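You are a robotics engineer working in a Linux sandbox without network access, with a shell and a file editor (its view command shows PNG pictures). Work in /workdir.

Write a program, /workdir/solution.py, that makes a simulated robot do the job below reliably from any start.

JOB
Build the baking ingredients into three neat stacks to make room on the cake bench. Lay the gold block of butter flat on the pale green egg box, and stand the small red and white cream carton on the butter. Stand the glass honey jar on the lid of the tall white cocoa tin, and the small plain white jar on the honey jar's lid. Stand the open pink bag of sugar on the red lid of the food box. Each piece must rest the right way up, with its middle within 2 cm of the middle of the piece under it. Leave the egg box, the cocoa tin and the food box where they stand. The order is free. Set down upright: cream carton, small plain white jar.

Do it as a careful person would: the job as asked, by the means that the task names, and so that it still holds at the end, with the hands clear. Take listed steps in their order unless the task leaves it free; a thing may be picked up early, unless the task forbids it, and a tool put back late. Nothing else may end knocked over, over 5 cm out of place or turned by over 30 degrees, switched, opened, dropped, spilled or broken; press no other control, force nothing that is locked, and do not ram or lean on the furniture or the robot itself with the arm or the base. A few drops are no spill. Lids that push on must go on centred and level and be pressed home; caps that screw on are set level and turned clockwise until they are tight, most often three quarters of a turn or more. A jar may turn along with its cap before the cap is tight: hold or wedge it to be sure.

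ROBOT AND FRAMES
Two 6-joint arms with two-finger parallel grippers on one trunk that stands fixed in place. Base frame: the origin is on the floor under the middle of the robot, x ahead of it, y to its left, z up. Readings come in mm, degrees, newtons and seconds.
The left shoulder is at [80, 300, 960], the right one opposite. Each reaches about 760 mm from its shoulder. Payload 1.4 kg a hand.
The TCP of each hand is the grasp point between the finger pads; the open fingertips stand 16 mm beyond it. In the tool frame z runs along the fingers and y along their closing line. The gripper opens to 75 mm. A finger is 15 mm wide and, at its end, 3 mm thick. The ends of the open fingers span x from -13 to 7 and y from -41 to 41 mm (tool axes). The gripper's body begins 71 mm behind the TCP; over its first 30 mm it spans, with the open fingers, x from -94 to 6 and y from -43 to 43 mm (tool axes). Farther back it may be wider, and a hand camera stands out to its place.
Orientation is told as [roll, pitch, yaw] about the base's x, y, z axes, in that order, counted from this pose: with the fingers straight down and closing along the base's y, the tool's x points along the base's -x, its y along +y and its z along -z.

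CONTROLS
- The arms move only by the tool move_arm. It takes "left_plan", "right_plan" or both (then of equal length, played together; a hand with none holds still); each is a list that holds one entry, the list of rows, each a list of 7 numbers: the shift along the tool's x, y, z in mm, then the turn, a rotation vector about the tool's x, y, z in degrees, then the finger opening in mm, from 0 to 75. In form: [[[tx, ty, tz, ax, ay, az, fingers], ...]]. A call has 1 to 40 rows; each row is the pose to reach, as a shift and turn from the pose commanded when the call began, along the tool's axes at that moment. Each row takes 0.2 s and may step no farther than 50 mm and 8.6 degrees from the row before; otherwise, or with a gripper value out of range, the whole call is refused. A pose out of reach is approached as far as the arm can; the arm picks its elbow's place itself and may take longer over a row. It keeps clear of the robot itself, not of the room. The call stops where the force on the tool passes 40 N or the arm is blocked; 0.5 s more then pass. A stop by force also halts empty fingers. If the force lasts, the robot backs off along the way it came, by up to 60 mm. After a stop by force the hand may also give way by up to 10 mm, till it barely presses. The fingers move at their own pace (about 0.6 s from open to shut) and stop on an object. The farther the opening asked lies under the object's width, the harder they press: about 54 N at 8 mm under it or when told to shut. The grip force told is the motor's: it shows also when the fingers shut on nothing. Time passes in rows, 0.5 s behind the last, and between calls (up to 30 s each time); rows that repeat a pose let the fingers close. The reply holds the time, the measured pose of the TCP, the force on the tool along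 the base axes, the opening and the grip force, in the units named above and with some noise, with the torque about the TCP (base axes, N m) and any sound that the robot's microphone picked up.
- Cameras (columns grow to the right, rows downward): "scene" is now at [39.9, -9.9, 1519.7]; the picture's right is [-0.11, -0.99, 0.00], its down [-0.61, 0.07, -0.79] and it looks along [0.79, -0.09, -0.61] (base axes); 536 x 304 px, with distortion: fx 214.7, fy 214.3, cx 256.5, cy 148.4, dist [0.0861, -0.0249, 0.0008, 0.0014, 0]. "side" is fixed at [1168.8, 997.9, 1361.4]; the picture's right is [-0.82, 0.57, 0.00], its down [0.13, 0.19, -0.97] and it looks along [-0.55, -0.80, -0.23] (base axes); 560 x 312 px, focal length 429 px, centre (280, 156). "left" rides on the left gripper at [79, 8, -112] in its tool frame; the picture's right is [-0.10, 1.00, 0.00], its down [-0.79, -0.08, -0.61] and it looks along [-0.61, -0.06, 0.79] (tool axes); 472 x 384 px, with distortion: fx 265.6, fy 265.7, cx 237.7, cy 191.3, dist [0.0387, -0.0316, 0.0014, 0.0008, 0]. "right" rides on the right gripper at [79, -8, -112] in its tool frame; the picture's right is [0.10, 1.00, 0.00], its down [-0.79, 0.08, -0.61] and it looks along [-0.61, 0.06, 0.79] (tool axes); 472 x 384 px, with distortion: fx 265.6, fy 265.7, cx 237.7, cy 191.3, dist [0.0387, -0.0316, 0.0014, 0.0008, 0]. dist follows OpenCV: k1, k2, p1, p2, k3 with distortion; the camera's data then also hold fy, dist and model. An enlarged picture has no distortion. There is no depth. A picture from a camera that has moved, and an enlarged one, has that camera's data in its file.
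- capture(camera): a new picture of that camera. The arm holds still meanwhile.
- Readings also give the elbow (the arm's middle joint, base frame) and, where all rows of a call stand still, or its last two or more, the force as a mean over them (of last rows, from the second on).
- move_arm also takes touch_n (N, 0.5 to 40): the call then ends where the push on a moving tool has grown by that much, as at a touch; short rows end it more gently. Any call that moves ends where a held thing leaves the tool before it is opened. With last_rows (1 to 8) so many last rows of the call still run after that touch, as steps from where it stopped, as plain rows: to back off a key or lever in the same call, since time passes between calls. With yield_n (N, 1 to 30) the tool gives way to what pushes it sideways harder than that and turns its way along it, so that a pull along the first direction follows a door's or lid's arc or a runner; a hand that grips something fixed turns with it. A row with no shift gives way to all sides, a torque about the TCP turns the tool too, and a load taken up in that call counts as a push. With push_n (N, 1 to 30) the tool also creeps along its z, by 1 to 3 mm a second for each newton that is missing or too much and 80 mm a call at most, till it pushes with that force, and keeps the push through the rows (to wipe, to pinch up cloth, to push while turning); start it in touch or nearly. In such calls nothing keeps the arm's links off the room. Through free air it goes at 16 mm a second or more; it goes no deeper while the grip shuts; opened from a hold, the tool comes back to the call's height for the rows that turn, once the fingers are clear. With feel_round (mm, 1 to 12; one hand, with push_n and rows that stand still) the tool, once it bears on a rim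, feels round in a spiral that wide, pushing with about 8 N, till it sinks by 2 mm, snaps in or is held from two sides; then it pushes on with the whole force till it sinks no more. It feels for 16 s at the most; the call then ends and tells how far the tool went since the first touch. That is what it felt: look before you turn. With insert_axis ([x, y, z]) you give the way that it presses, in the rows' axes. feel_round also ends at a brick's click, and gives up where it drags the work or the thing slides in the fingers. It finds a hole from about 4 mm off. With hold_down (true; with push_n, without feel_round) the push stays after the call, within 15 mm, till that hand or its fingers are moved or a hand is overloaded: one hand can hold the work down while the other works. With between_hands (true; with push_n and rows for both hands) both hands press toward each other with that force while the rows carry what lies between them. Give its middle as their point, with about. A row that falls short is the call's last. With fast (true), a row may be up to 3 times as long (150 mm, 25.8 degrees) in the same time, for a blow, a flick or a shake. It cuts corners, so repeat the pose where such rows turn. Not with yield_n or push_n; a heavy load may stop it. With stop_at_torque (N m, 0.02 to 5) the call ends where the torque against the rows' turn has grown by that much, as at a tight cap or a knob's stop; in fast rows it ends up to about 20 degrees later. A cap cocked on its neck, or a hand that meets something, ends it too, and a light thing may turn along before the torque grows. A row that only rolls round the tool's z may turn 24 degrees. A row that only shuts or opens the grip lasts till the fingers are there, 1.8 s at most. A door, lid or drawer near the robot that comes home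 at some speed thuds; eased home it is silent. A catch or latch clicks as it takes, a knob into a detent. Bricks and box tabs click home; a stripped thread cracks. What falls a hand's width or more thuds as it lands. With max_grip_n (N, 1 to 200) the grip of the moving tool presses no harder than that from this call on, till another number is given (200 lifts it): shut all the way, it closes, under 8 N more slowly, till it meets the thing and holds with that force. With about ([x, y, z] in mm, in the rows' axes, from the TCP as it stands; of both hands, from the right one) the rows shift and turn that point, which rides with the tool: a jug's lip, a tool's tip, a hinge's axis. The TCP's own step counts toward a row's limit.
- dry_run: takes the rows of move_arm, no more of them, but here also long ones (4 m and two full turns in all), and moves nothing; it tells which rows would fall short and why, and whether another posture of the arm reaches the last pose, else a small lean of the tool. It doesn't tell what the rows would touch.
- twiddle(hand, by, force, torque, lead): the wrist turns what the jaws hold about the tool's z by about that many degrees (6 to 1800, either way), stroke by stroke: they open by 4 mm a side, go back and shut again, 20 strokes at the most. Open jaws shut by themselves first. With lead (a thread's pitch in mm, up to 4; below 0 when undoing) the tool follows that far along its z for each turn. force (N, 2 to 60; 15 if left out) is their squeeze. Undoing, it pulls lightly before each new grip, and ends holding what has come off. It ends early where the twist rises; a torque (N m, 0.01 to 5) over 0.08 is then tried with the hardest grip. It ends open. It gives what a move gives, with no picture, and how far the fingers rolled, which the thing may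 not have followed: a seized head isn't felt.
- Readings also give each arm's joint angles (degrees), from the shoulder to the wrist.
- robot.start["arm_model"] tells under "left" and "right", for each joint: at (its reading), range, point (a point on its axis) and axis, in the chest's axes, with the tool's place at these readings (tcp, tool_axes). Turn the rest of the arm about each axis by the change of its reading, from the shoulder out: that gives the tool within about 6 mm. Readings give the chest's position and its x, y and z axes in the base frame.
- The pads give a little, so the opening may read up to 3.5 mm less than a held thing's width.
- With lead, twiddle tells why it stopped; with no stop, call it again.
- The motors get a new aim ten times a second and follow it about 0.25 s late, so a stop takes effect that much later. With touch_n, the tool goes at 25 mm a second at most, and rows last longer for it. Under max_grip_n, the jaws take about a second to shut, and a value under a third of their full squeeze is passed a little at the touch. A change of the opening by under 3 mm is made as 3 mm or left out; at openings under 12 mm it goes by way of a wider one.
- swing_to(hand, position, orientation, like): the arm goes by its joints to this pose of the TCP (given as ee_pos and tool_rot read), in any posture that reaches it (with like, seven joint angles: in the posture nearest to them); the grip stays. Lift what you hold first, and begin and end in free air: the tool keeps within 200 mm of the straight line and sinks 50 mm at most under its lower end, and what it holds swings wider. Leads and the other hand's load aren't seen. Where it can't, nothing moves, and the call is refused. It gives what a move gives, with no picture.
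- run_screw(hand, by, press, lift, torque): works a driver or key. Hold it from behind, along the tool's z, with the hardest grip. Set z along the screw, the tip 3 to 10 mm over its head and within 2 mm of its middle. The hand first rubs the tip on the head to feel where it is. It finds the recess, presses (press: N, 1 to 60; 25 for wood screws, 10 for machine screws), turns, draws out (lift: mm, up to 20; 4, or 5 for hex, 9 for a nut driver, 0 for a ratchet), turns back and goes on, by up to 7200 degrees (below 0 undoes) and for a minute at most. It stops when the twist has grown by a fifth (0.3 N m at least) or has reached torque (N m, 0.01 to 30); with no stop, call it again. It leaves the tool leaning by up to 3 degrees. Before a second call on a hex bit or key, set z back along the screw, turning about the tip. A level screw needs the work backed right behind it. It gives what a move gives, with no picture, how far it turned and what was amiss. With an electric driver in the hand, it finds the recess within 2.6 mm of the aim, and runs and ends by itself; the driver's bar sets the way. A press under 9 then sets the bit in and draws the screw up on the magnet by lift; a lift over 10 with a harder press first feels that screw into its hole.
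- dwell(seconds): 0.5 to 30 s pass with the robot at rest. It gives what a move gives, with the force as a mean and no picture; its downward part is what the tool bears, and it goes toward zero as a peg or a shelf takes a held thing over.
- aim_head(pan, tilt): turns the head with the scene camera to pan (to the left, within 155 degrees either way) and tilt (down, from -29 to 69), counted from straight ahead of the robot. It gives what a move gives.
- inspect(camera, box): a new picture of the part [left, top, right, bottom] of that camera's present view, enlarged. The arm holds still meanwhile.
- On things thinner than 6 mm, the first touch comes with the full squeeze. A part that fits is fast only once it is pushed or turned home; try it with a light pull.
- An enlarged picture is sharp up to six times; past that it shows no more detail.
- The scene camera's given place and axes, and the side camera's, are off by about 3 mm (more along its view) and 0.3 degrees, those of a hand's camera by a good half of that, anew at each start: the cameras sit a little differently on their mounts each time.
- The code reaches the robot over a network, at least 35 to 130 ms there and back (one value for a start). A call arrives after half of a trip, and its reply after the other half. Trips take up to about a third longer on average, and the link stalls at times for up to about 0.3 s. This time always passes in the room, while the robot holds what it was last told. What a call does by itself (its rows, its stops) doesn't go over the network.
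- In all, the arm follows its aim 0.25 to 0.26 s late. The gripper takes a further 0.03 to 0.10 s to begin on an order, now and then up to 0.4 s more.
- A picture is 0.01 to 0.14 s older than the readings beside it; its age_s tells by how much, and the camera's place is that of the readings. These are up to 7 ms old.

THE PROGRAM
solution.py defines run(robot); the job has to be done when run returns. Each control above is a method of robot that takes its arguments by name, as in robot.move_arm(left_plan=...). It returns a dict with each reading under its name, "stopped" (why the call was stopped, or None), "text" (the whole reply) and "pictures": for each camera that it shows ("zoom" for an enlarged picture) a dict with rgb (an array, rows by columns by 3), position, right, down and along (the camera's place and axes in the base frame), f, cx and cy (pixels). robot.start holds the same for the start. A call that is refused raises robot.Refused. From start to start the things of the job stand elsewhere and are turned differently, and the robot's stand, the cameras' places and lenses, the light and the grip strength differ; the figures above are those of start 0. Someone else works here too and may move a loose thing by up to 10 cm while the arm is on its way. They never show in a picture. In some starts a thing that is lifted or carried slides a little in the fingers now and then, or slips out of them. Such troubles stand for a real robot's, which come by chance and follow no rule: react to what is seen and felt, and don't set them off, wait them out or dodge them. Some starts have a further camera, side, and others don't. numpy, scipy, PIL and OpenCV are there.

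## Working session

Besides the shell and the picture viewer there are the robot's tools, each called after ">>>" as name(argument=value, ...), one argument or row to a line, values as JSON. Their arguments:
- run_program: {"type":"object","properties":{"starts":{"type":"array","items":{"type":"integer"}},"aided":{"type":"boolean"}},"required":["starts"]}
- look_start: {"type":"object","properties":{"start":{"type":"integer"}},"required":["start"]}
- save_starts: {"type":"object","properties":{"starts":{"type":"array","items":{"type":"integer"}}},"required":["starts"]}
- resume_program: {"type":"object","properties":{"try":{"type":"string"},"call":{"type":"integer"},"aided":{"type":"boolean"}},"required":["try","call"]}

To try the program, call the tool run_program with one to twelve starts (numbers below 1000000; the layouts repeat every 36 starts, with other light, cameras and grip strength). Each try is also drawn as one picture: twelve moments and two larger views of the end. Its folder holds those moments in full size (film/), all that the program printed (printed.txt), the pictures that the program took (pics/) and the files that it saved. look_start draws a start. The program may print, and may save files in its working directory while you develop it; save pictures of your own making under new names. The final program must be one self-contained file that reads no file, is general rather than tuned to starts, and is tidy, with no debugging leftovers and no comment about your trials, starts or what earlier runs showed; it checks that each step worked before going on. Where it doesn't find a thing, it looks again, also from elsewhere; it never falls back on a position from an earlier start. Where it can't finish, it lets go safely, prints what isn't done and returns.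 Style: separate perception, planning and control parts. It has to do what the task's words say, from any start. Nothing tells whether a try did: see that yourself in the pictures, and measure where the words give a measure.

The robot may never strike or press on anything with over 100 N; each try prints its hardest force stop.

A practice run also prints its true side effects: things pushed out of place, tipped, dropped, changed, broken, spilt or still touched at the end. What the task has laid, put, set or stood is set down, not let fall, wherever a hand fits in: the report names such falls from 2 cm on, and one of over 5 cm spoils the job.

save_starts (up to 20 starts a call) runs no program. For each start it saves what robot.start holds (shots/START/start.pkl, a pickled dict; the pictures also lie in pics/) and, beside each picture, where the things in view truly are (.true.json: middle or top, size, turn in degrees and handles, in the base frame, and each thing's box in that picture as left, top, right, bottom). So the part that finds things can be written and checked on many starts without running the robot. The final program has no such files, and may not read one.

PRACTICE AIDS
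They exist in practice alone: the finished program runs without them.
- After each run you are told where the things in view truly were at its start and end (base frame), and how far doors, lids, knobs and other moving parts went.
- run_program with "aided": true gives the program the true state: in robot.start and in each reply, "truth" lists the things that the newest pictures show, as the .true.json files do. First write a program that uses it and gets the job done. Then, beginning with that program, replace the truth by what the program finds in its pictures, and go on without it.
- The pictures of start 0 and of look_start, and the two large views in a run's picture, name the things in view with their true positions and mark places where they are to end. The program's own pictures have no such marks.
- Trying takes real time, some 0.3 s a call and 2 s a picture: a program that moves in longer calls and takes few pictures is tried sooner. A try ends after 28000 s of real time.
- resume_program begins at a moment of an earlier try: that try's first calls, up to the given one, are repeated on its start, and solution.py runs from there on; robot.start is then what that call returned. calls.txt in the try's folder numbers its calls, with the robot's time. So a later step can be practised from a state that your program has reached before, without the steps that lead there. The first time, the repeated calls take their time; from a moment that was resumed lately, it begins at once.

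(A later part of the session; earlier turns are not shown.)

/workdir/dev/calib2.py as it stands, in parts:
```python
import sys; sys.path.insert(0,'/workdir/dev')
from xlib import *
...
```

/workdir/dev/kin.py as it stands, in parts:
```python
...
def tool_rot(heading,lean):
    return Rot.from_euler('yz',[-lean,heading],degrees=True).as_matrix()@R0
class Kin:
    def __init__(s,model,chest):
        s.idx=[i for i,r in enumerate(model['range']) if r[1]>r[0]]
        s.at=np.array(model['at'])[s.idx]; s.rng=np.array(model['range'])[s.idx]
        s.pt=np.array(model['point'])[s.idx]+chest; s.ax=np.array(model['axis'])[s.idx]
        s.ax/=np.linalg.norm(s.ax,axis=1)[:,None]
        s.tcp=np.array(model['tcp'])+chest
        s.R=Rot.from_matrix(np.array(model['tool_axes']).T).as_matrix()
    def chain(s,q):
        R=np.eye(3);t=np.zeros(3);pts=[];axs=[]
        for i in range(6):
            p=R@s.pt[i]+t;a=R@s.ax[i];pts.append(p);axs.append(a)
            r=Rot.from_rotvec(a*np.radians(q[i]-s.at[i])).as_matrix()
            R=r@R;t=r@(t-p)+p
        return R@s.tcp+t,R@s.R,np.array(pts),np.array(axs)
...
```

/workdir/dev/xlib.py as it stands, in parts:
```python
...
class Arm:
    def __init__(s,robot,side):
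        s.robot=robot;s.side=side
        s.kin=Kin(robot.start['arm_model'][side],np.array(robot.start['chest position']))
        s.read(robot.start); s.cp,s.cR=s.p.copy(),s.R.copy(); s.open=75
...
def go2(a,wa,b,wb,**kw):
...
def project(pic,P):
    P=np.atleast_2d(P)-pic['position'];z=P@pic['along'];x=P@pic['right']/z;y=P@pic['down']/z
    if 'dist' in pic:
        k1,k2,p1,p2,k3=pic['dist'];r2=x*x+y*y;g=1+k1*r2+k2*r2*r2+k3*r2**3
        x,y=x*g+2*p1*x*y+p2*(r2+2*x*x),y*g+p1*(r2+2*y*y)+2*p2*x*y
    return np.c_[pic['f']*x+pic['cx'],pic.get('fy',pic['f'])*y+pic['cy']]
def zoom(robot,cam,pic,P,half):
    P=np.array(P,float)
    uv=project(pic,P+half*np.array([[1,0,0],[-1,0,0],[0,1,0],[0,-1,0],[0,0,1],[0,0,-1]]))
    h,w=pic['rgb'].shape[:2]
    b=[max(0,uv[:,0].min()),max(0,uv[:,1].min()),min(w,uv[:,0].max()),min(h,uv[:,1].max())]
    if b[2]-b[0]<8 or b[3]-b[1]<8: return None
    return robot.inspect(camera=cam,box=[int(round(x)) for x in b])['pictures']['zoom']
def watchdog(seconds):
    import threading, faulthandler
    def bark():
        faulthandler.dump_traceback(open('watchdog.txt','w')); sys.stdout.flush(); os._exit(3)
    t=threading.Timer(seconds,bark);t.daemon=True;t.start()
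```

View /workdir/tmp/m.png

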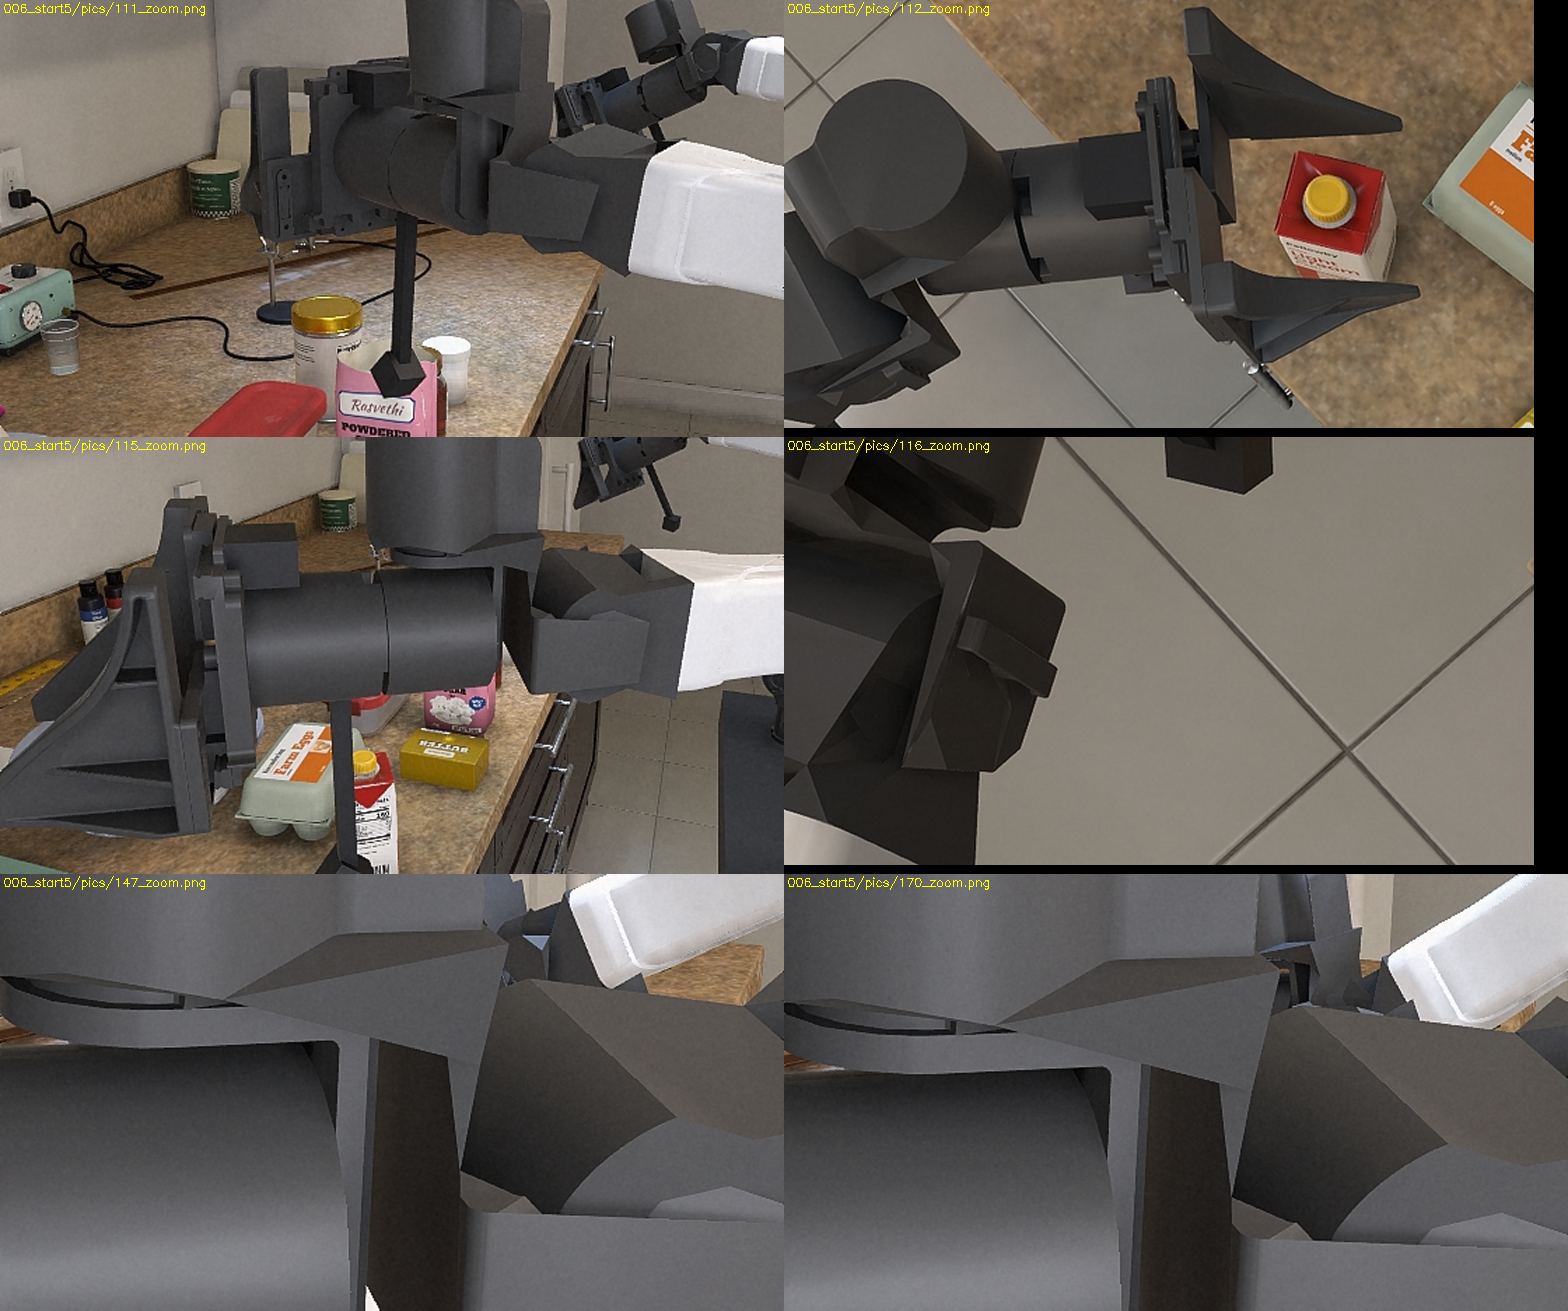

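```bash
cd /workdir; cat >> dev/calib2.py <<'E'
        def true(q):
            p,R,_,_=k.chain(q+x[:6]);S=Rot.from_rotvec(np.radians(x[15:18])).as_matrix();c=np.array([550,0,910])
            return S@(p-c)+c+x[12:15],S@R
        print('home error',true(k.at)[0]-k.tcp)
        if side=='right' and os.environ.get('T'):
          for lean in (60,75,88):
            T=[t for t in d['touch'] if t['lean']==lean]
            for t in T[-7:]:
                p,R=true(t['q']);print(lean,'cmd z %.0f read %.1f true %.1f lean %.1f cam z %.1f'%(t['cp'][2],t['p'][2],p[2],np.degrees(np.arccos(-R[2,2])),(p+R@[79,-8,-112])[2]),t['f'])
        pickle.dump(x,open(f'runs/{run}/x_{side}.pkl','wb'))
E
T=1 timeout 100 python3 dev/calib2.py 006_start5 006_start8 | grep -v -E "fk|rms|joint"; python3 - <<'E'
import sys; sys.path.insert(0,'/workdir/dev')
from xlib import *
import cv2
d=pickle.load(open('/workdir/runs/006_start5/data.pkl','rb'));x=pickle.load(open('/workdir/runs/006_start5/x_left.pkl','rb'))
k=Kin(d['start']['arm_model']['left'],np.array(d['start']['chest position']))
def true(q):
    p,R,_,_=k.chain(q+x[:6]);S=Rot.from_rotvec(np.radians(x[15:18])).as_matrix();c=np.array([550,0,910])
    return S@(p-c)+c+x[12:15],S@R
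outs=[]
for i,plane in ((2,'xz'),(1,'yz'),(0,'xz')):
    s=d['shape'][i];p,R=true(s['q'])
    S=2.2
    if plane=='xz':
        Z,X=np.meshgrid(np.arange(40,-290,-1/S),np.arange(-130,110,1/S));P=np.c_[X.ravel(),np.full(X.size,40 if i==2 else 8),Z.ravel()];a0=-130
    else:
        Z,X=np.meshgrid(np.arange(40,-290,-1/S),np.arange(-120,120,1/S));P=np.c_[np.full(X.size,-20),X.ravel(),Z.ravel()];a0=-120
    uv=project(s['pic'],P@R.T+p).reshape(*X.shape,2).astype(np.float32)
    im=cv2.remap(s['pic']['rgb'][...,::-1].copy(),uv[...,0],uv[...,1],cv2.INTER_LINEAR);im=(255*(im/255.)**.6).astype(np.uint8)
    for z in range(-280,41,20): cv2.line(im,(int((40-z)*S),0),(int((40-z)*S),2000),(0,255,0) if z else (0,0,255),1);cv2.putText(im,str(z),(int((40-z)*S),10),0,.35,(0,255,255))
    for v in range(-120,121,20): cv2.line(im,(0,int((v-a0)*S)),(2000,int((v-a0)*S)),(0,255,0) if v else (0,0,255),1);cv2.putText(im,str(v),(0,int((v-a0)*S)),0,.35,(0,255,255))
    outs.append(im[:528])
cv2.imwrite('/workdir/tmp/m.png',np.hstack(outs[:2]))
E
```

```text
home error [-4.79 -3.76 -0.62]
home error [-2.84 -4.52  0.25]
60 cmd z 947 read 955.5 true 964.4 lean 62.9 cam z 945.1 [-0.3 -1.2  0.7]
60 cmd z 943 read 950.7 true 959.4 lean 62.8 cam z 940.4 [-0.3 -0.6  1.2]
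60 cmd z 939 read 946.3 true 955.3 lean 62.8 cam z 936.3 [-0.6 -0.9  1.1]
60 cmd z 935 read 944.4 true 953.0 lean 63.0 cam z 933.5 [ 0.3 -0.8  1.3]
60 cmd z 931 read 938.3 true 945.7 lean 62.7 cam z 926.9 [ 1.5 -0.7  1.9]
60 cmd z 927 read 937.0 true 945.2 lean 62.8 cam z 926.2 [ 1.3 -0.2  2.7]
60 cmd z 923 read 937.0 true 944.8 lean 62.8 cam z 925.8 [ 3.  -0.4  6.4]
75 cmd z 983 read 989.6 true 999.2 lean 77.7 cam z 946.0 [ 1.  -0.3  1.8]
75 cmd z 979 read 985.3 true 994.8 lean 77.6 cam z 941.7 [ 1.  -0.5  1.5]
75 cmd z 975 read 981.1 true 990.8 lean 77.7 cam z 937.5 [0.3 0.5 2. ]
75 cmd z 971 read 978.9 true 989.3 lean 77.9 cam z 935.5 [0.5 0.1 1.9]
75 cmd z 967 read 974.9 true 984.1 lean 77.8 cam z 930.6 [-0.6  0.4  2.2]
75 cmd z 963 read 975.8 true 985.7 lean 78.3 cam z 931.1 [-0.3 -0.2  4.7]
75 cmd z 959 read 977.1 true 986.6 lean 78.8 cam z 930.9 [-0.1 -0.6  4.6]
88 cmd z 1015 read 1021.1 true 1031.5 lean 90.6 cam z 951.3 [0.2 0.6 2.1]
88 cmd z 1011 read 1018.2 true 1028.1 lean 90.7 cam z 947.8 [ 0.6 -0.6  2.3]
88 cmd z 1007 read 1013.8 true 1024.2 lean 90.7 cam z 943.9 [-0.3  0.7  0.9]
88 cmd z 1003 read 1010.2 true 1020.6 lean 90.8 cam z 940.1 [-0.1  0.   3. ]
88 cmd z 999 read 1004.9 true 1015.2 lean 90.6 cam z 935.1 [1.1 0.8 1.9]
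88 cmd z 995 read 1005.0 true 1015.3 lean 91.2 cam z 934.0 [ 0.8 -0.4  2.5]
88 cmd z 991 read 1006.0 true 1015.6 lean 91.7 cam z 933.3 [-1.   0.1  3.7]
home error [-3.52  2.03 -3.53]
home error [-9.2   4.69  0.36]
60 cmd z 955 read 955.4 true 933.0 lean 54.2 cam z 934.5 [ 2.6 -1.9  2. ]
60 cmd z 951 read 951.5 true 928.1 lean 54.1 cam z 929.8 [ 2.6 -1.5  1.4]
60 cmd z 947 read 951.3 true 928.7 lean 54.6 cam z 929.2 [ 0.9 -0.2  1.5]
60 cmd z 943 read 948.3 true 926.3 lean 54.8 cam z 926.3 [ 0.6 -1.   1.2]
60 cmd z 939 read 947.6 true 924.3 lean 55.1 cam z 923.6 [ 1.7 -0.4  3. ]
60 cmd z 935 read 947.0 true 924.2 lean 55.5 cam z 922.6 [ 3.3 -2.2  4.5]
60 cmd z 931 read 947.5 true 925.2 lean 55.9 cam z 922.6 [ 1.6 -0.9  5.1]
75 cmd z 999 read 1006.5 true 980.0 lean 70.1 cam z 943.9 [-0.3 -1.7  2.4]
75 cmd z 995 read 1002.1 true 976.1 lean 70.1 cam z 940.0 [ 0.2 -0.2  1.7]
75 cmd z 991 read 996.7 true 970.6 lean 70.0 cam z 934.8 [-0.4 -0.7  2. ]
75 cmd z 987 read 994.6 true 968.6 lean 70.1 cam z 932.6 [ 0.4 -0.5  1.3]
75 cmd z 983 read 990.4 true 963.8 lean 70.0 cam z 928.0 [-0.3 -0.4  1.4]
75 cmd z 979 read 990.4 true 963.4 lean 70.2 cam z 927.1 [0.1 0.7 3.7]
75 cmd z 975 read 990.1 true 963.8 lean 70.3 cam z 927.3 [ 1.1 -0.9  5.3]
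88 cmd z 1045 read 1047.7 true 1019.4 lean 82.7 cam z 955.4 [ 2.4 -1.3  1.6]
88 cmd z 1030 read 1037.6 true 1008.9 lean 83.1 cam z 944.0 [ 2.6 -1.7  2.5]
88 cmd z 1015 read 1025.9 true 998.2 lean 83.8 cam z 931.9 [-0.7  0.1  1.2]
88 cmd z 1011 read 1025.5 true 998.0 lean 84.0 cam z 931.3 [-1.4 -0.6  4.2]
```

View /workdir/tmp/m.png

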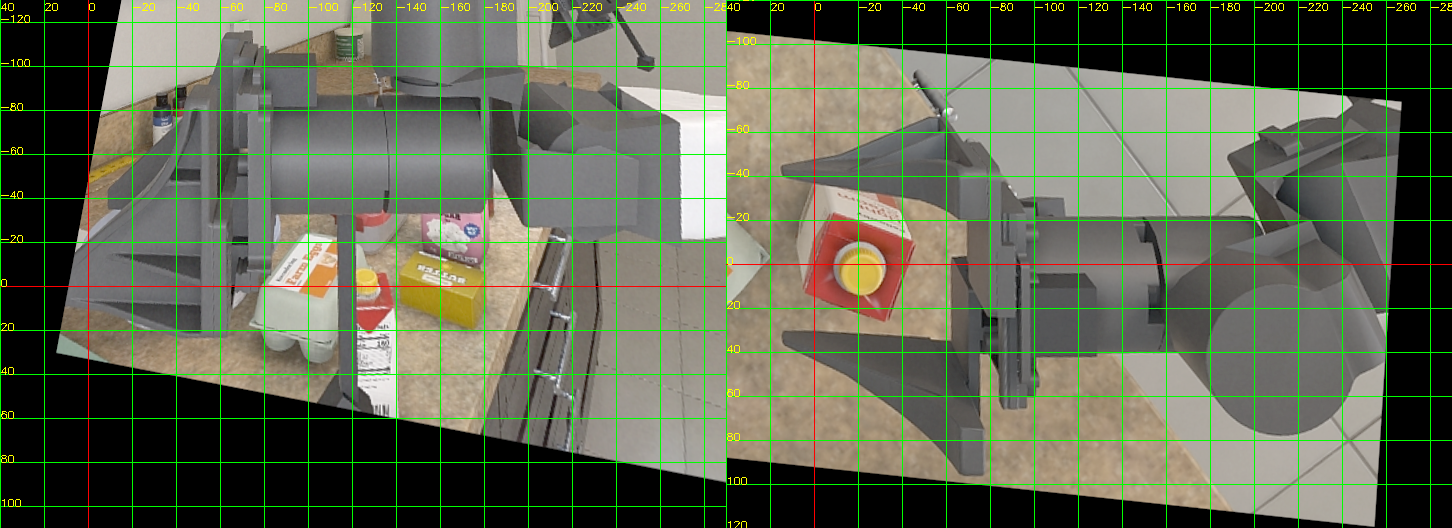

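```bash
cd /workdir; cat > dev/calib3.py <<'E'
import sys; sys.path.insert(0,'/workdir/dev')
from xlib import *
from scipy.optimize import least_squares
np.set_printoptions(linewidth=200,suppress=True,precision=2)
def axes(pic): return np.array([pic['right'],pic['down'],pic['along']]).T
def torque(k,q):
    p,R,pts,ax=k.chain(q)
    ms=[((pts[1]+pts[2])/2,1.3,2),((pts[2]+pts[3])/2,1.0,3),(pts[4],.45,4),(pts[5],.35,5),(p+R@[-40,0,-95],.75,6)]
    return np.array([sum(np.cross((c-pts[j])/1000,[0,0,-9.81*m])@ax[j] for c,m,n in ms if n>j) for j in range(6)])
def rv(v): return Rot.from_rotvec(np.radians(v)).as_matrix()
for st in (5,8):
  ds=[pickle.load(open(f'runs/{r}_start{st}/cal.pkl','rb')) for r in ('004','006')]
  sc=ds[0]['start']['pictures']['scene'];C=sc['position']
  K={s:Kin(ds[0]['start']['arm_model'][s],np.array(ds[0]['start']['chest position'])) for s in('left','right')}
  H=[h for d in ds for h in d['hand'] if h['true'] and h['true']['n']>55]
  for h in H:
    k=K[h['side']];h['tau']=torque(k,h['q']);h['fk']=k.chain(h['q'])[:2]
    i=np.random.default_rng(0).choice(h['true']['n'],40,replace=False);h['P']=h['true']['P'][i];h['U']=h['true']['U'][i]
  for mode in ('none','flex','flex+lash'):
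    def res(x,raw=False):
        out=[]
        for h in H:
            k=K[h['side']];y=x[6:21] if h['side']=='left' else x[21:36]
            dq=y[:6]+(x[36:42]*h['tau'] if mode!='none' else 0)+(x[42:48]*np.tanh(h['tau']/.15) if 'lash' in mode else 0)
            p0,R0_=h['fk'];p,R,_,_=k.chain(h['q']+dq)
            P=p+y[6:9]+R@(R0_.T@(h['pic']['position']-p0)+y[9:12]);A=R@rv(y[12:15])@R0_.T@axes(h['pic'])
            D=(h['P']-C)@rv(x[3:6]).T;c=C+x[:3];G=c+D*((910-c[2])/D[:,2:])
            U=(G-P)@A;out.append(265*(U[:,:2]/U[:,2:]-h['U']))
        out=np.array(out)
        if raw: return out
        sig=np.r_[4,4,5,.3,.3,.3,np.tile([1,1,1,3,2,2,12,12,12,1.5,1.5,1.5,.17,.17,.17],2),[.5]*12]
        return np.r_[out.ravel()/1.2,x/sig]
    x=least_squares(res,np.zeros(48),max_nfev=8).x
    print(st,mode,'rms px %.2f'%res(x,True).std(),'scene',x[:6],'flex',x[36:42],'lash',x[42:]);print('    L',x[6:21],'\n    R',x[21:36])
    print('    home',[K[s].chain(K[s].at+y[:6]+x[36:42]*torque(K[s],K[s].at)+x[42:48]*np.tanh(torque(K[s],K[s].at)/.15))[0]+y[6:9]-K[s].tcp for s,y in(('left',x[6:21]),('right',x[21:36]))])
print(np.array([h['tau'] for h in H]).min(0),np.array([h['tau'] for h in H]).max(0))
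E
timeout 550 python3 dev/calib3.py
```

```text
5 none rms px 0.71 scene [ 5.16  0.46  8.25 -0.06  0.63 -0.08] flex [0. 0. 0. 0. 0. 0.] lash [0. 0. 0. 0. 0. 0.]
    L [ -0.19   0.3    0.13  -2.54  -0.98   1.75 -22.28   1.73   6.39   0.31  -1.98  -0.87  -0.14  -0.12   0.04] 
    R [  0.19   0.6   -0.35  -2.3    0.55  -0.28 -24.14  -5.85   6.83   1.57   0.03   0.21   0.11  -0.1   -0.01]
    home [array([-12.75,  -1.64,   2.95]), array([-13.23,  -6.83,   3.92])]
5 flex rms px 0.66 scene [ 4.59  0.42  2.94 -0.01  0.56 -0.08] flex [0.   0.05 0.02 0.32 0.83 1.01] lash [0. 0. 0. 0. 0. 0.]
    L [ -0.27  -0.75   0.77  -2.92  -1.02   1.66 -19.9    0.36   7.39  -0.17  -1.87   2.12  -0.13  -0.1    0.03] 
    R [  0.18  -0.54  -0.1   -2.35   0.52  -0.29 -21.37  -4.15   4.33   0.36  -0.01   2.87   0.07  -0.05  -0.01]
    home [array([-12.41,  -2.68,   4.25]), array([-11.41,  -5.09,   3.65])]
5 flex+lash rms px 0.65 scene [ 4.66  0.43  2.32 -0.01  0.6  -0.08] flex [-0.    0.04  0.04  0.34  0.41  0.13] lash [-0.    0.16  0.04 -0.13  0.09  0.87]
    L [ -0.3   -0.78   0.46  -2.69  -1.05   1.64 -20.4    0.1    6.57   0.17  -1.82   2.04  -0.13  -0.14   0.03] 
    R [  0.16  -0.63  -0.3   -2.15   0.52  -0.31 -21.52  -3.97   4.02   0.91  -0.02   2.8    0.06  -0.11  -0.01]
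    home [array([-12.31,  -2.92,   3.85]), array([-11.47,  -4.99,   3.59])]
8 none rms px 0.63 scene [-0.97  0.08 10.78 -0.19  0.09 -0.02] flex [0. 0. 0. 0. 0. 0.] lash [0. 0. 0. 0. 0. 0.]
    L [ 0.3   0.13  0.14  0.03  0.13 -2.   -4.85  0.49  1.6  -1.17  0.65  1.76 -0.1  -0.37 -0.01] 
    R [-0.17  0.24  0.61  4.67 -0.21 -1.53 13.54 -1.21  2.83  2.67  0.8  -0.64 -0.05 -0.27 -0.04]
    home [array([-5.92,  1.11,  0.65]), array([-9.78, -2.52,  4.22])]
8 flex rms px 0.60 scene [-1.18 -0.05  9.46 -0.14  0.03 -0.02] flex [-0.    0.02  0.09  0.21  0.66  1.01] lash [0. 0. 0. 0. 0. 0.]
    L [ 0.25 -0.28 -0.57  0.24  0.11 -2.05 -3.87  0.83  1.04 -1.74  0.66  4.1  -0.1  -0.3  -0.01] 
    R [-0.18 -0.17 -0.18  4.89 -0.25 -1.52 14.49 -0.35  1.07  1.85  0.88  1.24 -0.06 -0.2  -0.04]
    home [array([-3.86,  1.62,  2.41]), array([-7.35, -1.55,  4.9 ])]
8 flex+lash rms px 0.58 scene [-1.17  0.04  8.88 -0.17  0.05 -0.02] flex [ 0.    0.03  0.06  0.27 -0.27  0.13] lash [ 0.   -0.06 -0.    0.13  0.23  0.84]
    L [ 0.2  -0.41 -0.2  -0.06  0.06 -2.08 -4.08  0.03  0.99 -1.77  0.7   4.23 -0.09 -0.3  -0.01] 
    R [-0.21 -0.3   0.2   4.61 -0.26 -1.55 14.6  -0.43  1.45  2.23  0.85  1.39 -0.07 -0.24 -0.04]
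    home [array([-4.54,  0.9 ,  1.9 ]), array([-7.9 , -1.72,  4.8 ])]
[ 0.   -0.02  4.58  0.85 -0.35 -0.03] [0.   8.94 6.79 1.76 0.3  0.03]
```

```bash
cd /workdir; mkdir -p src; cat > src/10_geometry.py <<'E'
"""Build the baking ingredients into three stacks.

Parts: geometry, the things, perception, planning, control, the job.
Lengths are in mm and angles in degrees. A stance is the pose of a hand as
(x, y, z, heading, lean, roll): lean 0 points the fingers down, lean 90 points them level
along the heading.
"""
import itertools
from dataclasses import dataclass, field, replace

import cv2
import numpy as np
from scipy.optimize import least_squares
from scipy.spatial.transform import Rotation

SIDES = {"left": 1, "right": -1}


class Trouble(Exception):
    """A step did not work."""


# ======================================================================================
# Geometry
# ======================================================================================

X, Y, Z = np.eye(3)
FINGERS_DOWN = np.diag([-1.0, 1.0, -1.0])


def turn(axis, degrees):
    """Rotation matrices about one unit axis."""
    angle = np.radians(degrees)[..., None, None]
    cross = np.cross(np.eye(3), axis)
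    return np.eye(3) + np.sin(angle) * cross + (1 - np.cos(angle)) * (cross @ cross)


def frame(position, rotation=np.eye(3)):
    position = np.asarray(position, float)
    result = np.zeros(np.broadcast_shapes(position.shape[:-1], rotation.shape[:-2]) + (4, 4))
    result[..., :3, :3], result[..., :3, 3], result[..., 3, 3] = rotation, position, 1
    return result


def nudge(six):
    """The frame of a shift followed by a rotation vector."""
    return frame(six[:3], Rotation.from_rotvec(six[3:], degrees=True).as_matrix())


def six_of(frames):
    turns = Rotation.from_matrix(frames[..., :3, :3]).as_rotvec(degrees=True)
    return np.concatenate([frames[..., :3, 3], turns], axis=-1)


def carry(frames, points):
    """Points given in each of the frames, in the frames' parent."""
    return points @ np.swapaxes(frames[..., :3, :3], -1, -2) + frames[..., None, :3, 3]


def stance_frames(stances):
    stances = np.asarray(stances, float)
    heading, lean, roll = np.moveaxis(stances[..., 3:], -1, 0)
    return frame(stances[..., :3], turn(Z, heading) @ turn(Y, -lean) @ FINGERS_DOWN @ turn(Z, roll))


def direction(degrees):
    return np.stack([np.cos(np.radians(degrees)), np.sin(np.radians(degrees))], axis=-1)


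def bearing(vectors):
    return np.degrees(np.arctan2(vectors[..., 1], vectors[..., 0]))


def wrap(degrees, period=360):
    return (degrees + period / 2) % period - period / 2


def length(vectors):
    return np.linalg.norm(vectors, axis=-1)


def unit(vectors):
    return vectors / np.maximum(length(vectors), 1e-9)[..., None]


class Kinematics:
    """One arm as its motors see it: a turning pillar, three hinges in a plane, and a wrist."""

    def __init__(self, model, chest):
        used = [i for i, (low, high) in enumerate(model["range"]) if high > low]
        self.used = used
        self.at = np.array(model["at"])[used]
        self.limits = np.array(model["range"])[used]
        self.points = carry(chest, np.array(model["point"])[used])
        self.axes = unit(np.array(model["axis"])[used] @ chest[:3, :3].T)
        tool_axes = Rotation.from_matrix(np.array(model["tool_axes"]).T).as_matrix()
        self.tool = chest @ frame(model["tcp"], tool_axes)

        pillar, shoulder, elbow, wrist, swing, roll = self.points
        crossing = swing + self.axes[4] * ((roll - swing) @ self.axes[4])
        self.pillar = pillar[:2]
        self.shoulder = np.array([shoulder[2], length(shoulder[:2] - self.pillar)])
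        self.crossing = carry(np.linalg.inv(self.tool), crossing[None])
        self.links = length(np.diff([shoulder, elbow, wrist, crossing], axis=0))
        self.signs = np.sign([self.axes[0, 2], 1, 1, 1, -self.axes[4] @ self.tool[:3, 0],
                              -self.axes[5] @ self.tool[:3, 2]])
        self.zero = self.at - self.signs * self._angles(self.tool)[0]

    def forward(self, joints):
        result = np.eye(4)
        for i, (point, axis) in enumerate(zip(self.points, self.axes)):
            rotation = turn(axis, joints[..., i] - self.at[i])
            result = result @ frame(point - rotation @ point, rotation)
        return result @ self.tool

    def inverse(self, frames):
        """Joint angles, and by how many mm the arm could stretch further."""
        angles, slack = self._angles(frames)
        return self.zero + self.signs * angles, slack

    def _angles(self, frames):
        upper, fore, link = self.links
        crossing = carry(frames, self.crossing)[..., 0, :]
        out = crossing[..., :2] - self.pillar
        yaw = bearing(out)
        hand = turn(Z, -yaw) @ frames[..., :3, :3] @ FINGERS_DOWN
        pitch = bearing(hand[..., [2, 0], 2])
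        swing = -np.degrees(np.arcsin(np.clip(hand[..., 1, 2], -1, 1)))
        roll = bearing(hand[..., 1, [1, 0]])
        span = np.stack([crossing[..., 2], length(out)], -1) + link * direction(pitch) - self.shoulder
        reach = length(span)

        def corner(a, b, opposite):
            return np.degrees(np.arccos(np.clip((a * a + b * b - opposite ** 2) / (2 * a * b), -1, 1)))

        lift = bearing(span) - corner(upper, reach, fore)
        bend = 180 - corner(upper, fore, reach)
        return np.stack([yaw, lift, bend, pitch - lift - bend, swing, roll], -1), upper + fore - reach


class ArmModel:
    """The kinematics with what the motors miss: joint offsets, a shift, droop, the camera's seat."""

    SPREAD = np.array([0.5, 0.7, 0.7, 3.0, 1.5, 2.0,
                       14.0, 7.0, 6.0,
                       1.5, 1.5, 2.0, 0.17, 0.17, 0.17,
                       0.15])
    DROOP = 0.45

    def __init__(self, kinematics, errors=np.zeros(16)):
        self.kinematics = kinematics
        self.offsets, self.shift, self.camera_seat = errors[:6], errors[6:9], nudge(errors[9:15])
        self.droop = self.DROOP + errors[15]

    def _offsets(self, frames):
        lever = np.sum(frames[..., :2, 2] * unit(frames[..., :2, 3] - self.kinematics.pillar), axis=-1)
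        return self.offsets + self.droop * lever[..., None] * np.eye(6)[3]

    def correction(self, joints):
        """The frame that takes read poses to true ones in this posture."""
        read = self.kinematics.forward(joints)
        return frame(self.shift) @ self.kinematics.forward(joints + self._offsets(read)) @ np.linalg.inv(read)

    def solve(self, frames):
        """The readings of the joints that truly put the tool there, and the room that is left."""
        joints, slack = self.kinematics.inverse(frame(-self.shift) @ frames)
        joints = joints - self._offsets(frames)
        low, high = self.kinematics.limits.T
        to_limit = np.minimum(joints - low, high - joints).min(axis=-1)
        return joints, np.minimum(slack, 3 * to_limit)
E
cat > dev/design.py <<'E'
import pickle,sys,json
exec(open('/workdir/src/10_geometry.py').read())
np.set_printoptions(linewidth=200,suppress=True,precision=2)
st=pickle.load(open('/workdir/shots/8/start.pkl','rb'))
chest=frame(st['chest position'],np.array(st['chest axes']).T)
rng=np.random.default_rng(0)
def layout(s):
    t={}
    for c in ['scene','side']:
        for o in json.load(open(f'/workdir/shots/{s}/pics/000_{c}.true.json'))['things']: t[o['name']]=o
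    fb=np.array(t['food box']['centre'][:2])
    obs=[(np.array(o['centre'][:2]),np.mean(o['size'][:2])/2+14,o['foot_top_z'][1]) for n,o in t.items() if 'size' in o and 'lid' not in n]
    obs+=[(fb+[150,255],150,1000),(fb+[110,500],150,915),(fb+[330,-30],110,920)]
    g=np.stack(np.meshgrid(np.arange(-225,400,20),np.arange(-700,510,20)),-1).reshape(-1,2)+fb
    return np.c_[g,np.full(len(g),910)],obs
LAY=[layout(s) for s in (0,4,6,12,19,23)]
def visible(cam,lay):
    G,obs=lay;U=carry(np.linalg.inv(cam),G);c=cam[:3,3]
    ok=(U[:,2]>0)&(np.abs(U[:,0])<.78*U[:,2])&(U[:,1]<-.22*U[:,2])&(U[:,1]>-.62*U[:,2])&(length(U)<2.5*(c[2]-910))
    G=G[ok]
    for o,r,top in obs:
        e=G[:,:2]+(c[:2]-G[:,:2])*min(1,(top-910)/(c[2]-910));d=e-G[:,:2]
        t=np.clip(((o-G[:,:2])*d).sum(1)/(d*d).sum(1),0,1);G=G[length(G[:,:2]+t[:,None]*d-o)>r]
    return G
for side,sg in SIDES.items():
    k=Kinematics(st['arm_model'][side],chest);m=ArmModel(k)
    q=k.at+rng.normal(0,1,(5,6))*[20,15,15,10,30,50];print('ik check',np.abs(k.inverse(k.forward(q))[0]-q).max(0))
    pic=st['pictures'][side];camT=np.linalg.inv(k.tool)@frame(pic['position'],np.array([pic['right'],pic['down'],pic['along']]).T)
    def jac(q,cam):
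        def T(e):
            a=ArmModel(k,e);t=a.correction(q)@k.forward(q)
            return t@camT@a.camera_seat if cam else t
        T0=T(np.zeros(16));return np.stack([six_of(np.linalg.inv(T0)@T(np.eye(16)[i]*.01))/.01 for i in range(16)],-1)
    work=np.array([[500,sg*220,995,0,78,0],[500,sg*50,995,0,80,0],[520,sg*60,935,0,55,0],[500,sg*230,995,sg*35,75,0],[500,sg*230,995,-sg*45,75,0]])
    Jw=jac(m.solve(stance_frames(work))[0],False)[:,:3]
    N=6000
    S=np.c_[rng.uniform(200,520,N),sg*rng.uniform(150,560,N),rng.uniform(1060,1260,N),sg*rng.uniform(-60,40,N),rng.uniform(10,85,N),rng.uniform(-100,100,N)]
    S=np.round(S/[10,10,10,5,5,10])*[10,10,10,5,5,10]
    F=stance_frames(S);q,room=m.solve(F)
    P=carry(F,np.array([[85,0,-120],[0,41,16],[0,-41,16],[10,75,-60],[10,-75,-60],[-90,75,-60],[-90,-75,-60],[-44,0,-200],[-44,0,-240]]))
    ok=(room>25)&((P[...,2]>1085)|(P[...,0]<290)).all(1)&((sg*P[...,1]).min(1)>95)&(q[:,1]>-45)&(P[...,2].min(1)>1020)
    S,F,q=S[ok],F[ok],q[ok];J=jac(q,True);infos=[];cnt=[]
    for f,j in zip(F,J):
        cam=f@camT;I=[];n=[]
        for lay in LAY:
            U=carry(np.linalg.inv(cam),visible(cam,lay));n.append(len(U))
            if len(U)<30: I.append(np.zeros((16,16)));continue
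            x,y,z=U[:,0]/U[:,2],U[:,1]/U[:,2],U[:,2];r=np.pi/180
            A=np.r_[np.c_[-1/z,0*z,x/z,x*y*r,-(1+x*x)*r,y*r],np.c_[0*z,-1/z,y/z,(1+y*y)*r,-x*y*r,-x*r]]*265/.8
            C=np.linalg.inv(A.T@A)+np.diag([.5,.5,.5,.1,.1,.1])**2
            I.append(j.T@np.linalg.inv(C)@j)
        infos.append(I);cnt.append(n)
    infos=np.array(infos);cnt=np.array(cnt);P0=np.diag(1/m.SPREAD**2)
    def cost(I): return np.sqrt(np.einsum('wij,...jk,wik->...',Jw,np.linalg.inv(I),Jw)/len(work)).mean(-1)
    good=np.where(cnt.min(1)>=45)[0];first=good[(S[good,4]<=20)&(np.abs(S[good,5])<=20)];first=first[np.argmax(cnt[first].min(1))]
    sel=[first]
    for n in range(4): sel.append(good[np.argmin(cost(P0+infos[sel].sum(0)+infos[good]))])
    for rep in range(2):
        for i in range(1,5): sel[i]=good[np.argmin(cost(P0+infos[sel[:i]+sel[i+1:]].sum(0)+infos[good]))]
    for n in range(2): sel.append(good[np.argmin(cost(P0+infos[sel].sum(0)+infos[good]))])
    for n,i in enumerate(sel): print(side,S[i],q[i].round(),cnt[i],'%.2f'%cost(P0+infos[sel[:n+1]].sum(0)))
E
timeout 550 python3 dev/design.py
```

```text
Traceback (most recent call last):
  File "/workdir/dev/design.py", line 16, in <module>
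    LAY=[layout(s) for s in (0,4,6,12,19,23)]
         ~~~~~~^^^
  File "/workdir/dev/design.py", line 11, in layout
    fb=np.array(t['food box']['centre'][:2])
                ~^^^^^^^^^^^^
KeyError: 'food box'
```

```bash
cd /workdir; sed -i 's/(0,4,6,12,19,23)/(0,4,6,12,19,16)/' dev/design.py; timeout 550 python3 dev/design.py
```

```text
ik check [0.   0.   0.01 0.   0.   0.  ]Traceback (most recent call last):
  File "/workdir/dev/design.py", line 55, in <module>
    good=np.where(cnt.min(1)>=45)[0];first=good[(S[good,4]<=20)&(np.abs(S[good,5])<=20)];first=first[np.argmax(cnt[first].min(1))]
                                                                                                     ~~~~~~~~~^^^^^^^^^^^^^^^^^^^
    return _wrapfunc(a, 'argmax', axis=axis, out=out, **kwds)
    return bound(*args, **kwds)
ValueError: attempt to get argmax of an empty sequence
```

```bash
cd /workdir; sed -i 's/(S\[good,4\]<=20)&(np.abs(S\[good,5\])<=20)/(S[good,4]<=30)\&(np.abs(S[good,5])<=40)/; s/rng.uniform(10,85,N)/10+75*rng.uniform(0,1,N)**1.5/; s/N=6000/N=14000/; s/ok=(room>25)/ok=(room>15)/' dev/design.py; timeout 550 python3 dev/design.py
```

```text
ik check [0.   0.   0.01 0.   0.   0.  ]
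left [ 380.  250. 1130.  -10.   30.   -0.] [ 9.  2. 69. 79. 89. -1.] [ 73  93 130  81 103 124] 5.16
left [ 490.  200. 1170.  -40.   70.   90.] [   7.  -12.  107.   18.   59. -103.] [ 61 111  71  68  75  78] 3.55
left [ 480.  280. 1200.   15.   45.  -70.] [  1.   9.  55.  72. 102.  82.] [57 69 62 56 53 78] 3.04
left [ 270.  280. 1070.   25.   50.   90.] [ 45. -30. 121.  67. 136. -29.] [56 86 56 71 52 73] 2.26
left [ 260.  180. 1250.  -30.   65.   90.] [ 60. -37.  94.  62. 117. -76.] [ 51 125  93 147 111  90] 1.64
left [ 520.  170. 1130.  -45.   50.  -90.] [ 1. 21. 62. 55. 58. 58.] [ 85  89  99  47 103 120] 1.46
left [ 220.  470. 1150.   25.   55.   30.] [-57. -37. 103.  63.  64. -50.] [53 99 86 69 98 77] 1.34
ik check [0. 0. 0. 0. 0. 0.]
right [ 440. -360. 1130.  -20.   30.  -20.] [-5. 18. 50. 83. 97. -7.] [243 239 248 236 234 263] 5.10
right [ 500. -450. 1190.   15.   80. -100.] [ -29.   -8.  110.    1.   47. -110.] [188 176 223 158 212 210] 3.11
right [ 220. -180. 1230.   15.   60.   90.] [ 51. -43.  93.  75. 121. 110.] [ 87  87  99 162 119 121] 2.08
right [ 380. -270. 1160.  -35.   80.  -90.] [ 37. -16. 117.  18. 160. -62.] [129 154 156  53 158 155] 1.67
right [ 260. -410. 1220.  -25.   65.   90.] [-63. -41. 103.  58.  56.  72.] [187 196  98 237 125 145] 1.31
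right [ 510. -360. 1160.  -35.   70.   90.] [ -1.  -9. 107.  15. 121. 103.] [179 172 149 136 150 172] 1.19
right [ 510. -270. 1160.   45.   65.   70.] [-15.  17.  68.  48.  38.  34.] [ 63  48  76 123  76  85] 1.09
```

```bash
cd /workdir; cat > solution.py <<'E'
import sys; sys.path.insert(0,'/workdir/dev')
from xlib import *
def run(robot):
    sys.stdout=open('log.txt','w',buffering=1);watchdog(200)
    L,R=Arm(robot,'left'),Arm(robot,'right')
    go2(L,[(L.cp+[-60,0,0],tool_rot(0,0)),(L.cp+[-60,0,100],tool_rot(0,0)),([130,520,1030],tool_rot(60,10))],R,[(R.cp+[-60,0,0],tool_rot(0,0)),(R.cp+[-60,0,100],tool_rot(0,0)),([130,-520,1030],tool_rot(-60,10))])
    out={}
    for o in robot.start['truth']:
        if 'size' in o and 'lid' not in o['name']:
            for c in ('scene','side'):
                out[o['name'],c]=zoom(robot,c,robot.start['pictures'][c],o['centre'],max(o['size'])*.62)
    pickle.dump((robot.start,out),open('data.pkl','wb'))
E
```

```text
(no output)
```

>>> run_program(
  starts=[21],
  aided=true,
)

```text
start 21: the program ran to its end; ended at 5 s after 17 calls; force stops 0; side effects: none; picture: runs/007_start21/film.png
truly, at the start (base frame, mm): butter pack middle [646.0, 143.0, 930.0], turned 0.0 degrees; egg box middle [651.0, 324.0, 945.0], turned -173.0 degrees; light cream carton middle [509.0, 373.0, 976.0], turned -77.0 degrees; honey jar middle [576.0, -137.0, 958.0], turned -120.0 degrees; lid middle [681.0, -311.0, 1030.0], turned -175.0 degrees; small jar middle [580.0, -230.0, 943.0], turned -90.0 degrees; lid middle [576.0, -137.0, 1002.0], turned -120.0 degrees; bag of sugar middle [568.0, 18.0, 979.0], turned 0.0 degrees; lid middle [710.0, 10.0, 969.0], turned -90.0 degrees; jar lid middle [580.0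, -230.0, 973.0], turned -90.0 degrees; lid middle [509.0, 373.0, 1041.0], turned -77.0 degrees; cocoa tin middle [681.0, -311.0, 973.0], turned -175.0 degrees; top tool unit drawer middle [712.0, -235.0, 780.0], slid to 0.0 (shut 0.0, open 475.0); second tool unit drawer middle [712.0, -235.0, 636.0], slid to 0.0 (shut 0.0, open 475.0); right tin cupboard door middle [514.0, 216.0, 511.0], turned to 0.0 degrees (shut 0.0, open 108.0); food box middle [710.0, 10.0, 940.0], turned -90.0 degrees
truly, at the end (base frame, mm): butter pack middle [646.0, 143.0, 930.0], turned 0.0 degrees; egg box middle [651.0, 324.0, 945.0], turned -173.0 degrees; light cream carton middle [509.0, 373.0, 976.0], turned -77.0 degrees; honey jar middle [576.0, -137.0, 958.0], turned -120.0 degrees; lid middle [681.0, -311.0, 1030.0], turned -175.0 degrees; small jar middle [580.0, -230.0, 943.0], turned -90.0 degrees; lid middle [576.0, -137.0, 1002.0], turned -120.0 degrees; bag of sugar middle [568.0, 18.0, 979.0], turned 0.0 degrees; lid middle [710.0, 10.0, 969.0], turned -90.0 degrees; lid middle [509.0, 373.0, 1041.0], turned -77.0 degrees
truly, parts that move: top tool unit drawer slides from 0 (shut) to 475 (open) mm: 0 at the start, 0 to 0 on the way, 0 at the end; second tool unit drawer slides from 0 (shut) to 475 (open) mm: 0 at the start, 0 to 0 on the way, 0 at the end; right tin cupboard door turns from 0 (shut) to 108 (open) degrees: 0 at the start, 0 to 0 on the way, 0 at the end
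```

```bash
cd /workdir; python3 - <<'E'
import pickle,cv2,numpy as np,glob
st,out=pickle.load(open(sorted(glob.glob('/workdir/runs/*_start21/data.pkl'))[-1],'rb'))
ims=[]
for k,p in out.items():
    im=p['rgb'][:304,:,::-1];w=im.shape[1];im=im[:,w//2-190:w//2+190];ims.append(im)
cv2.imwrite('/workdir/tmp/m.png',np.vstack([np.hstack(ims[i:i+4]) for i in range(0,len(ims)-3,4)]));print(list(out))
E
```

```text
[('butter pack', 'scene'), ('butter pack', 'side'), ('egg box', 'scene'), ('egg box', 'side'), ('light cream carton', 'scene'), ('light cream carton', 'side'), ('honey jar', 'scene'), ('honey jar', 'side'), ('small jar', 'scene'), ('small jar', 'side'), ('bag of sugar', 'scene'), ('bag of sugar', 'side'), ('cocoa tin', 'scene'), ('cocoa tin', 'side'), ('food box', 'scene'), ('food box', 'side')]
```

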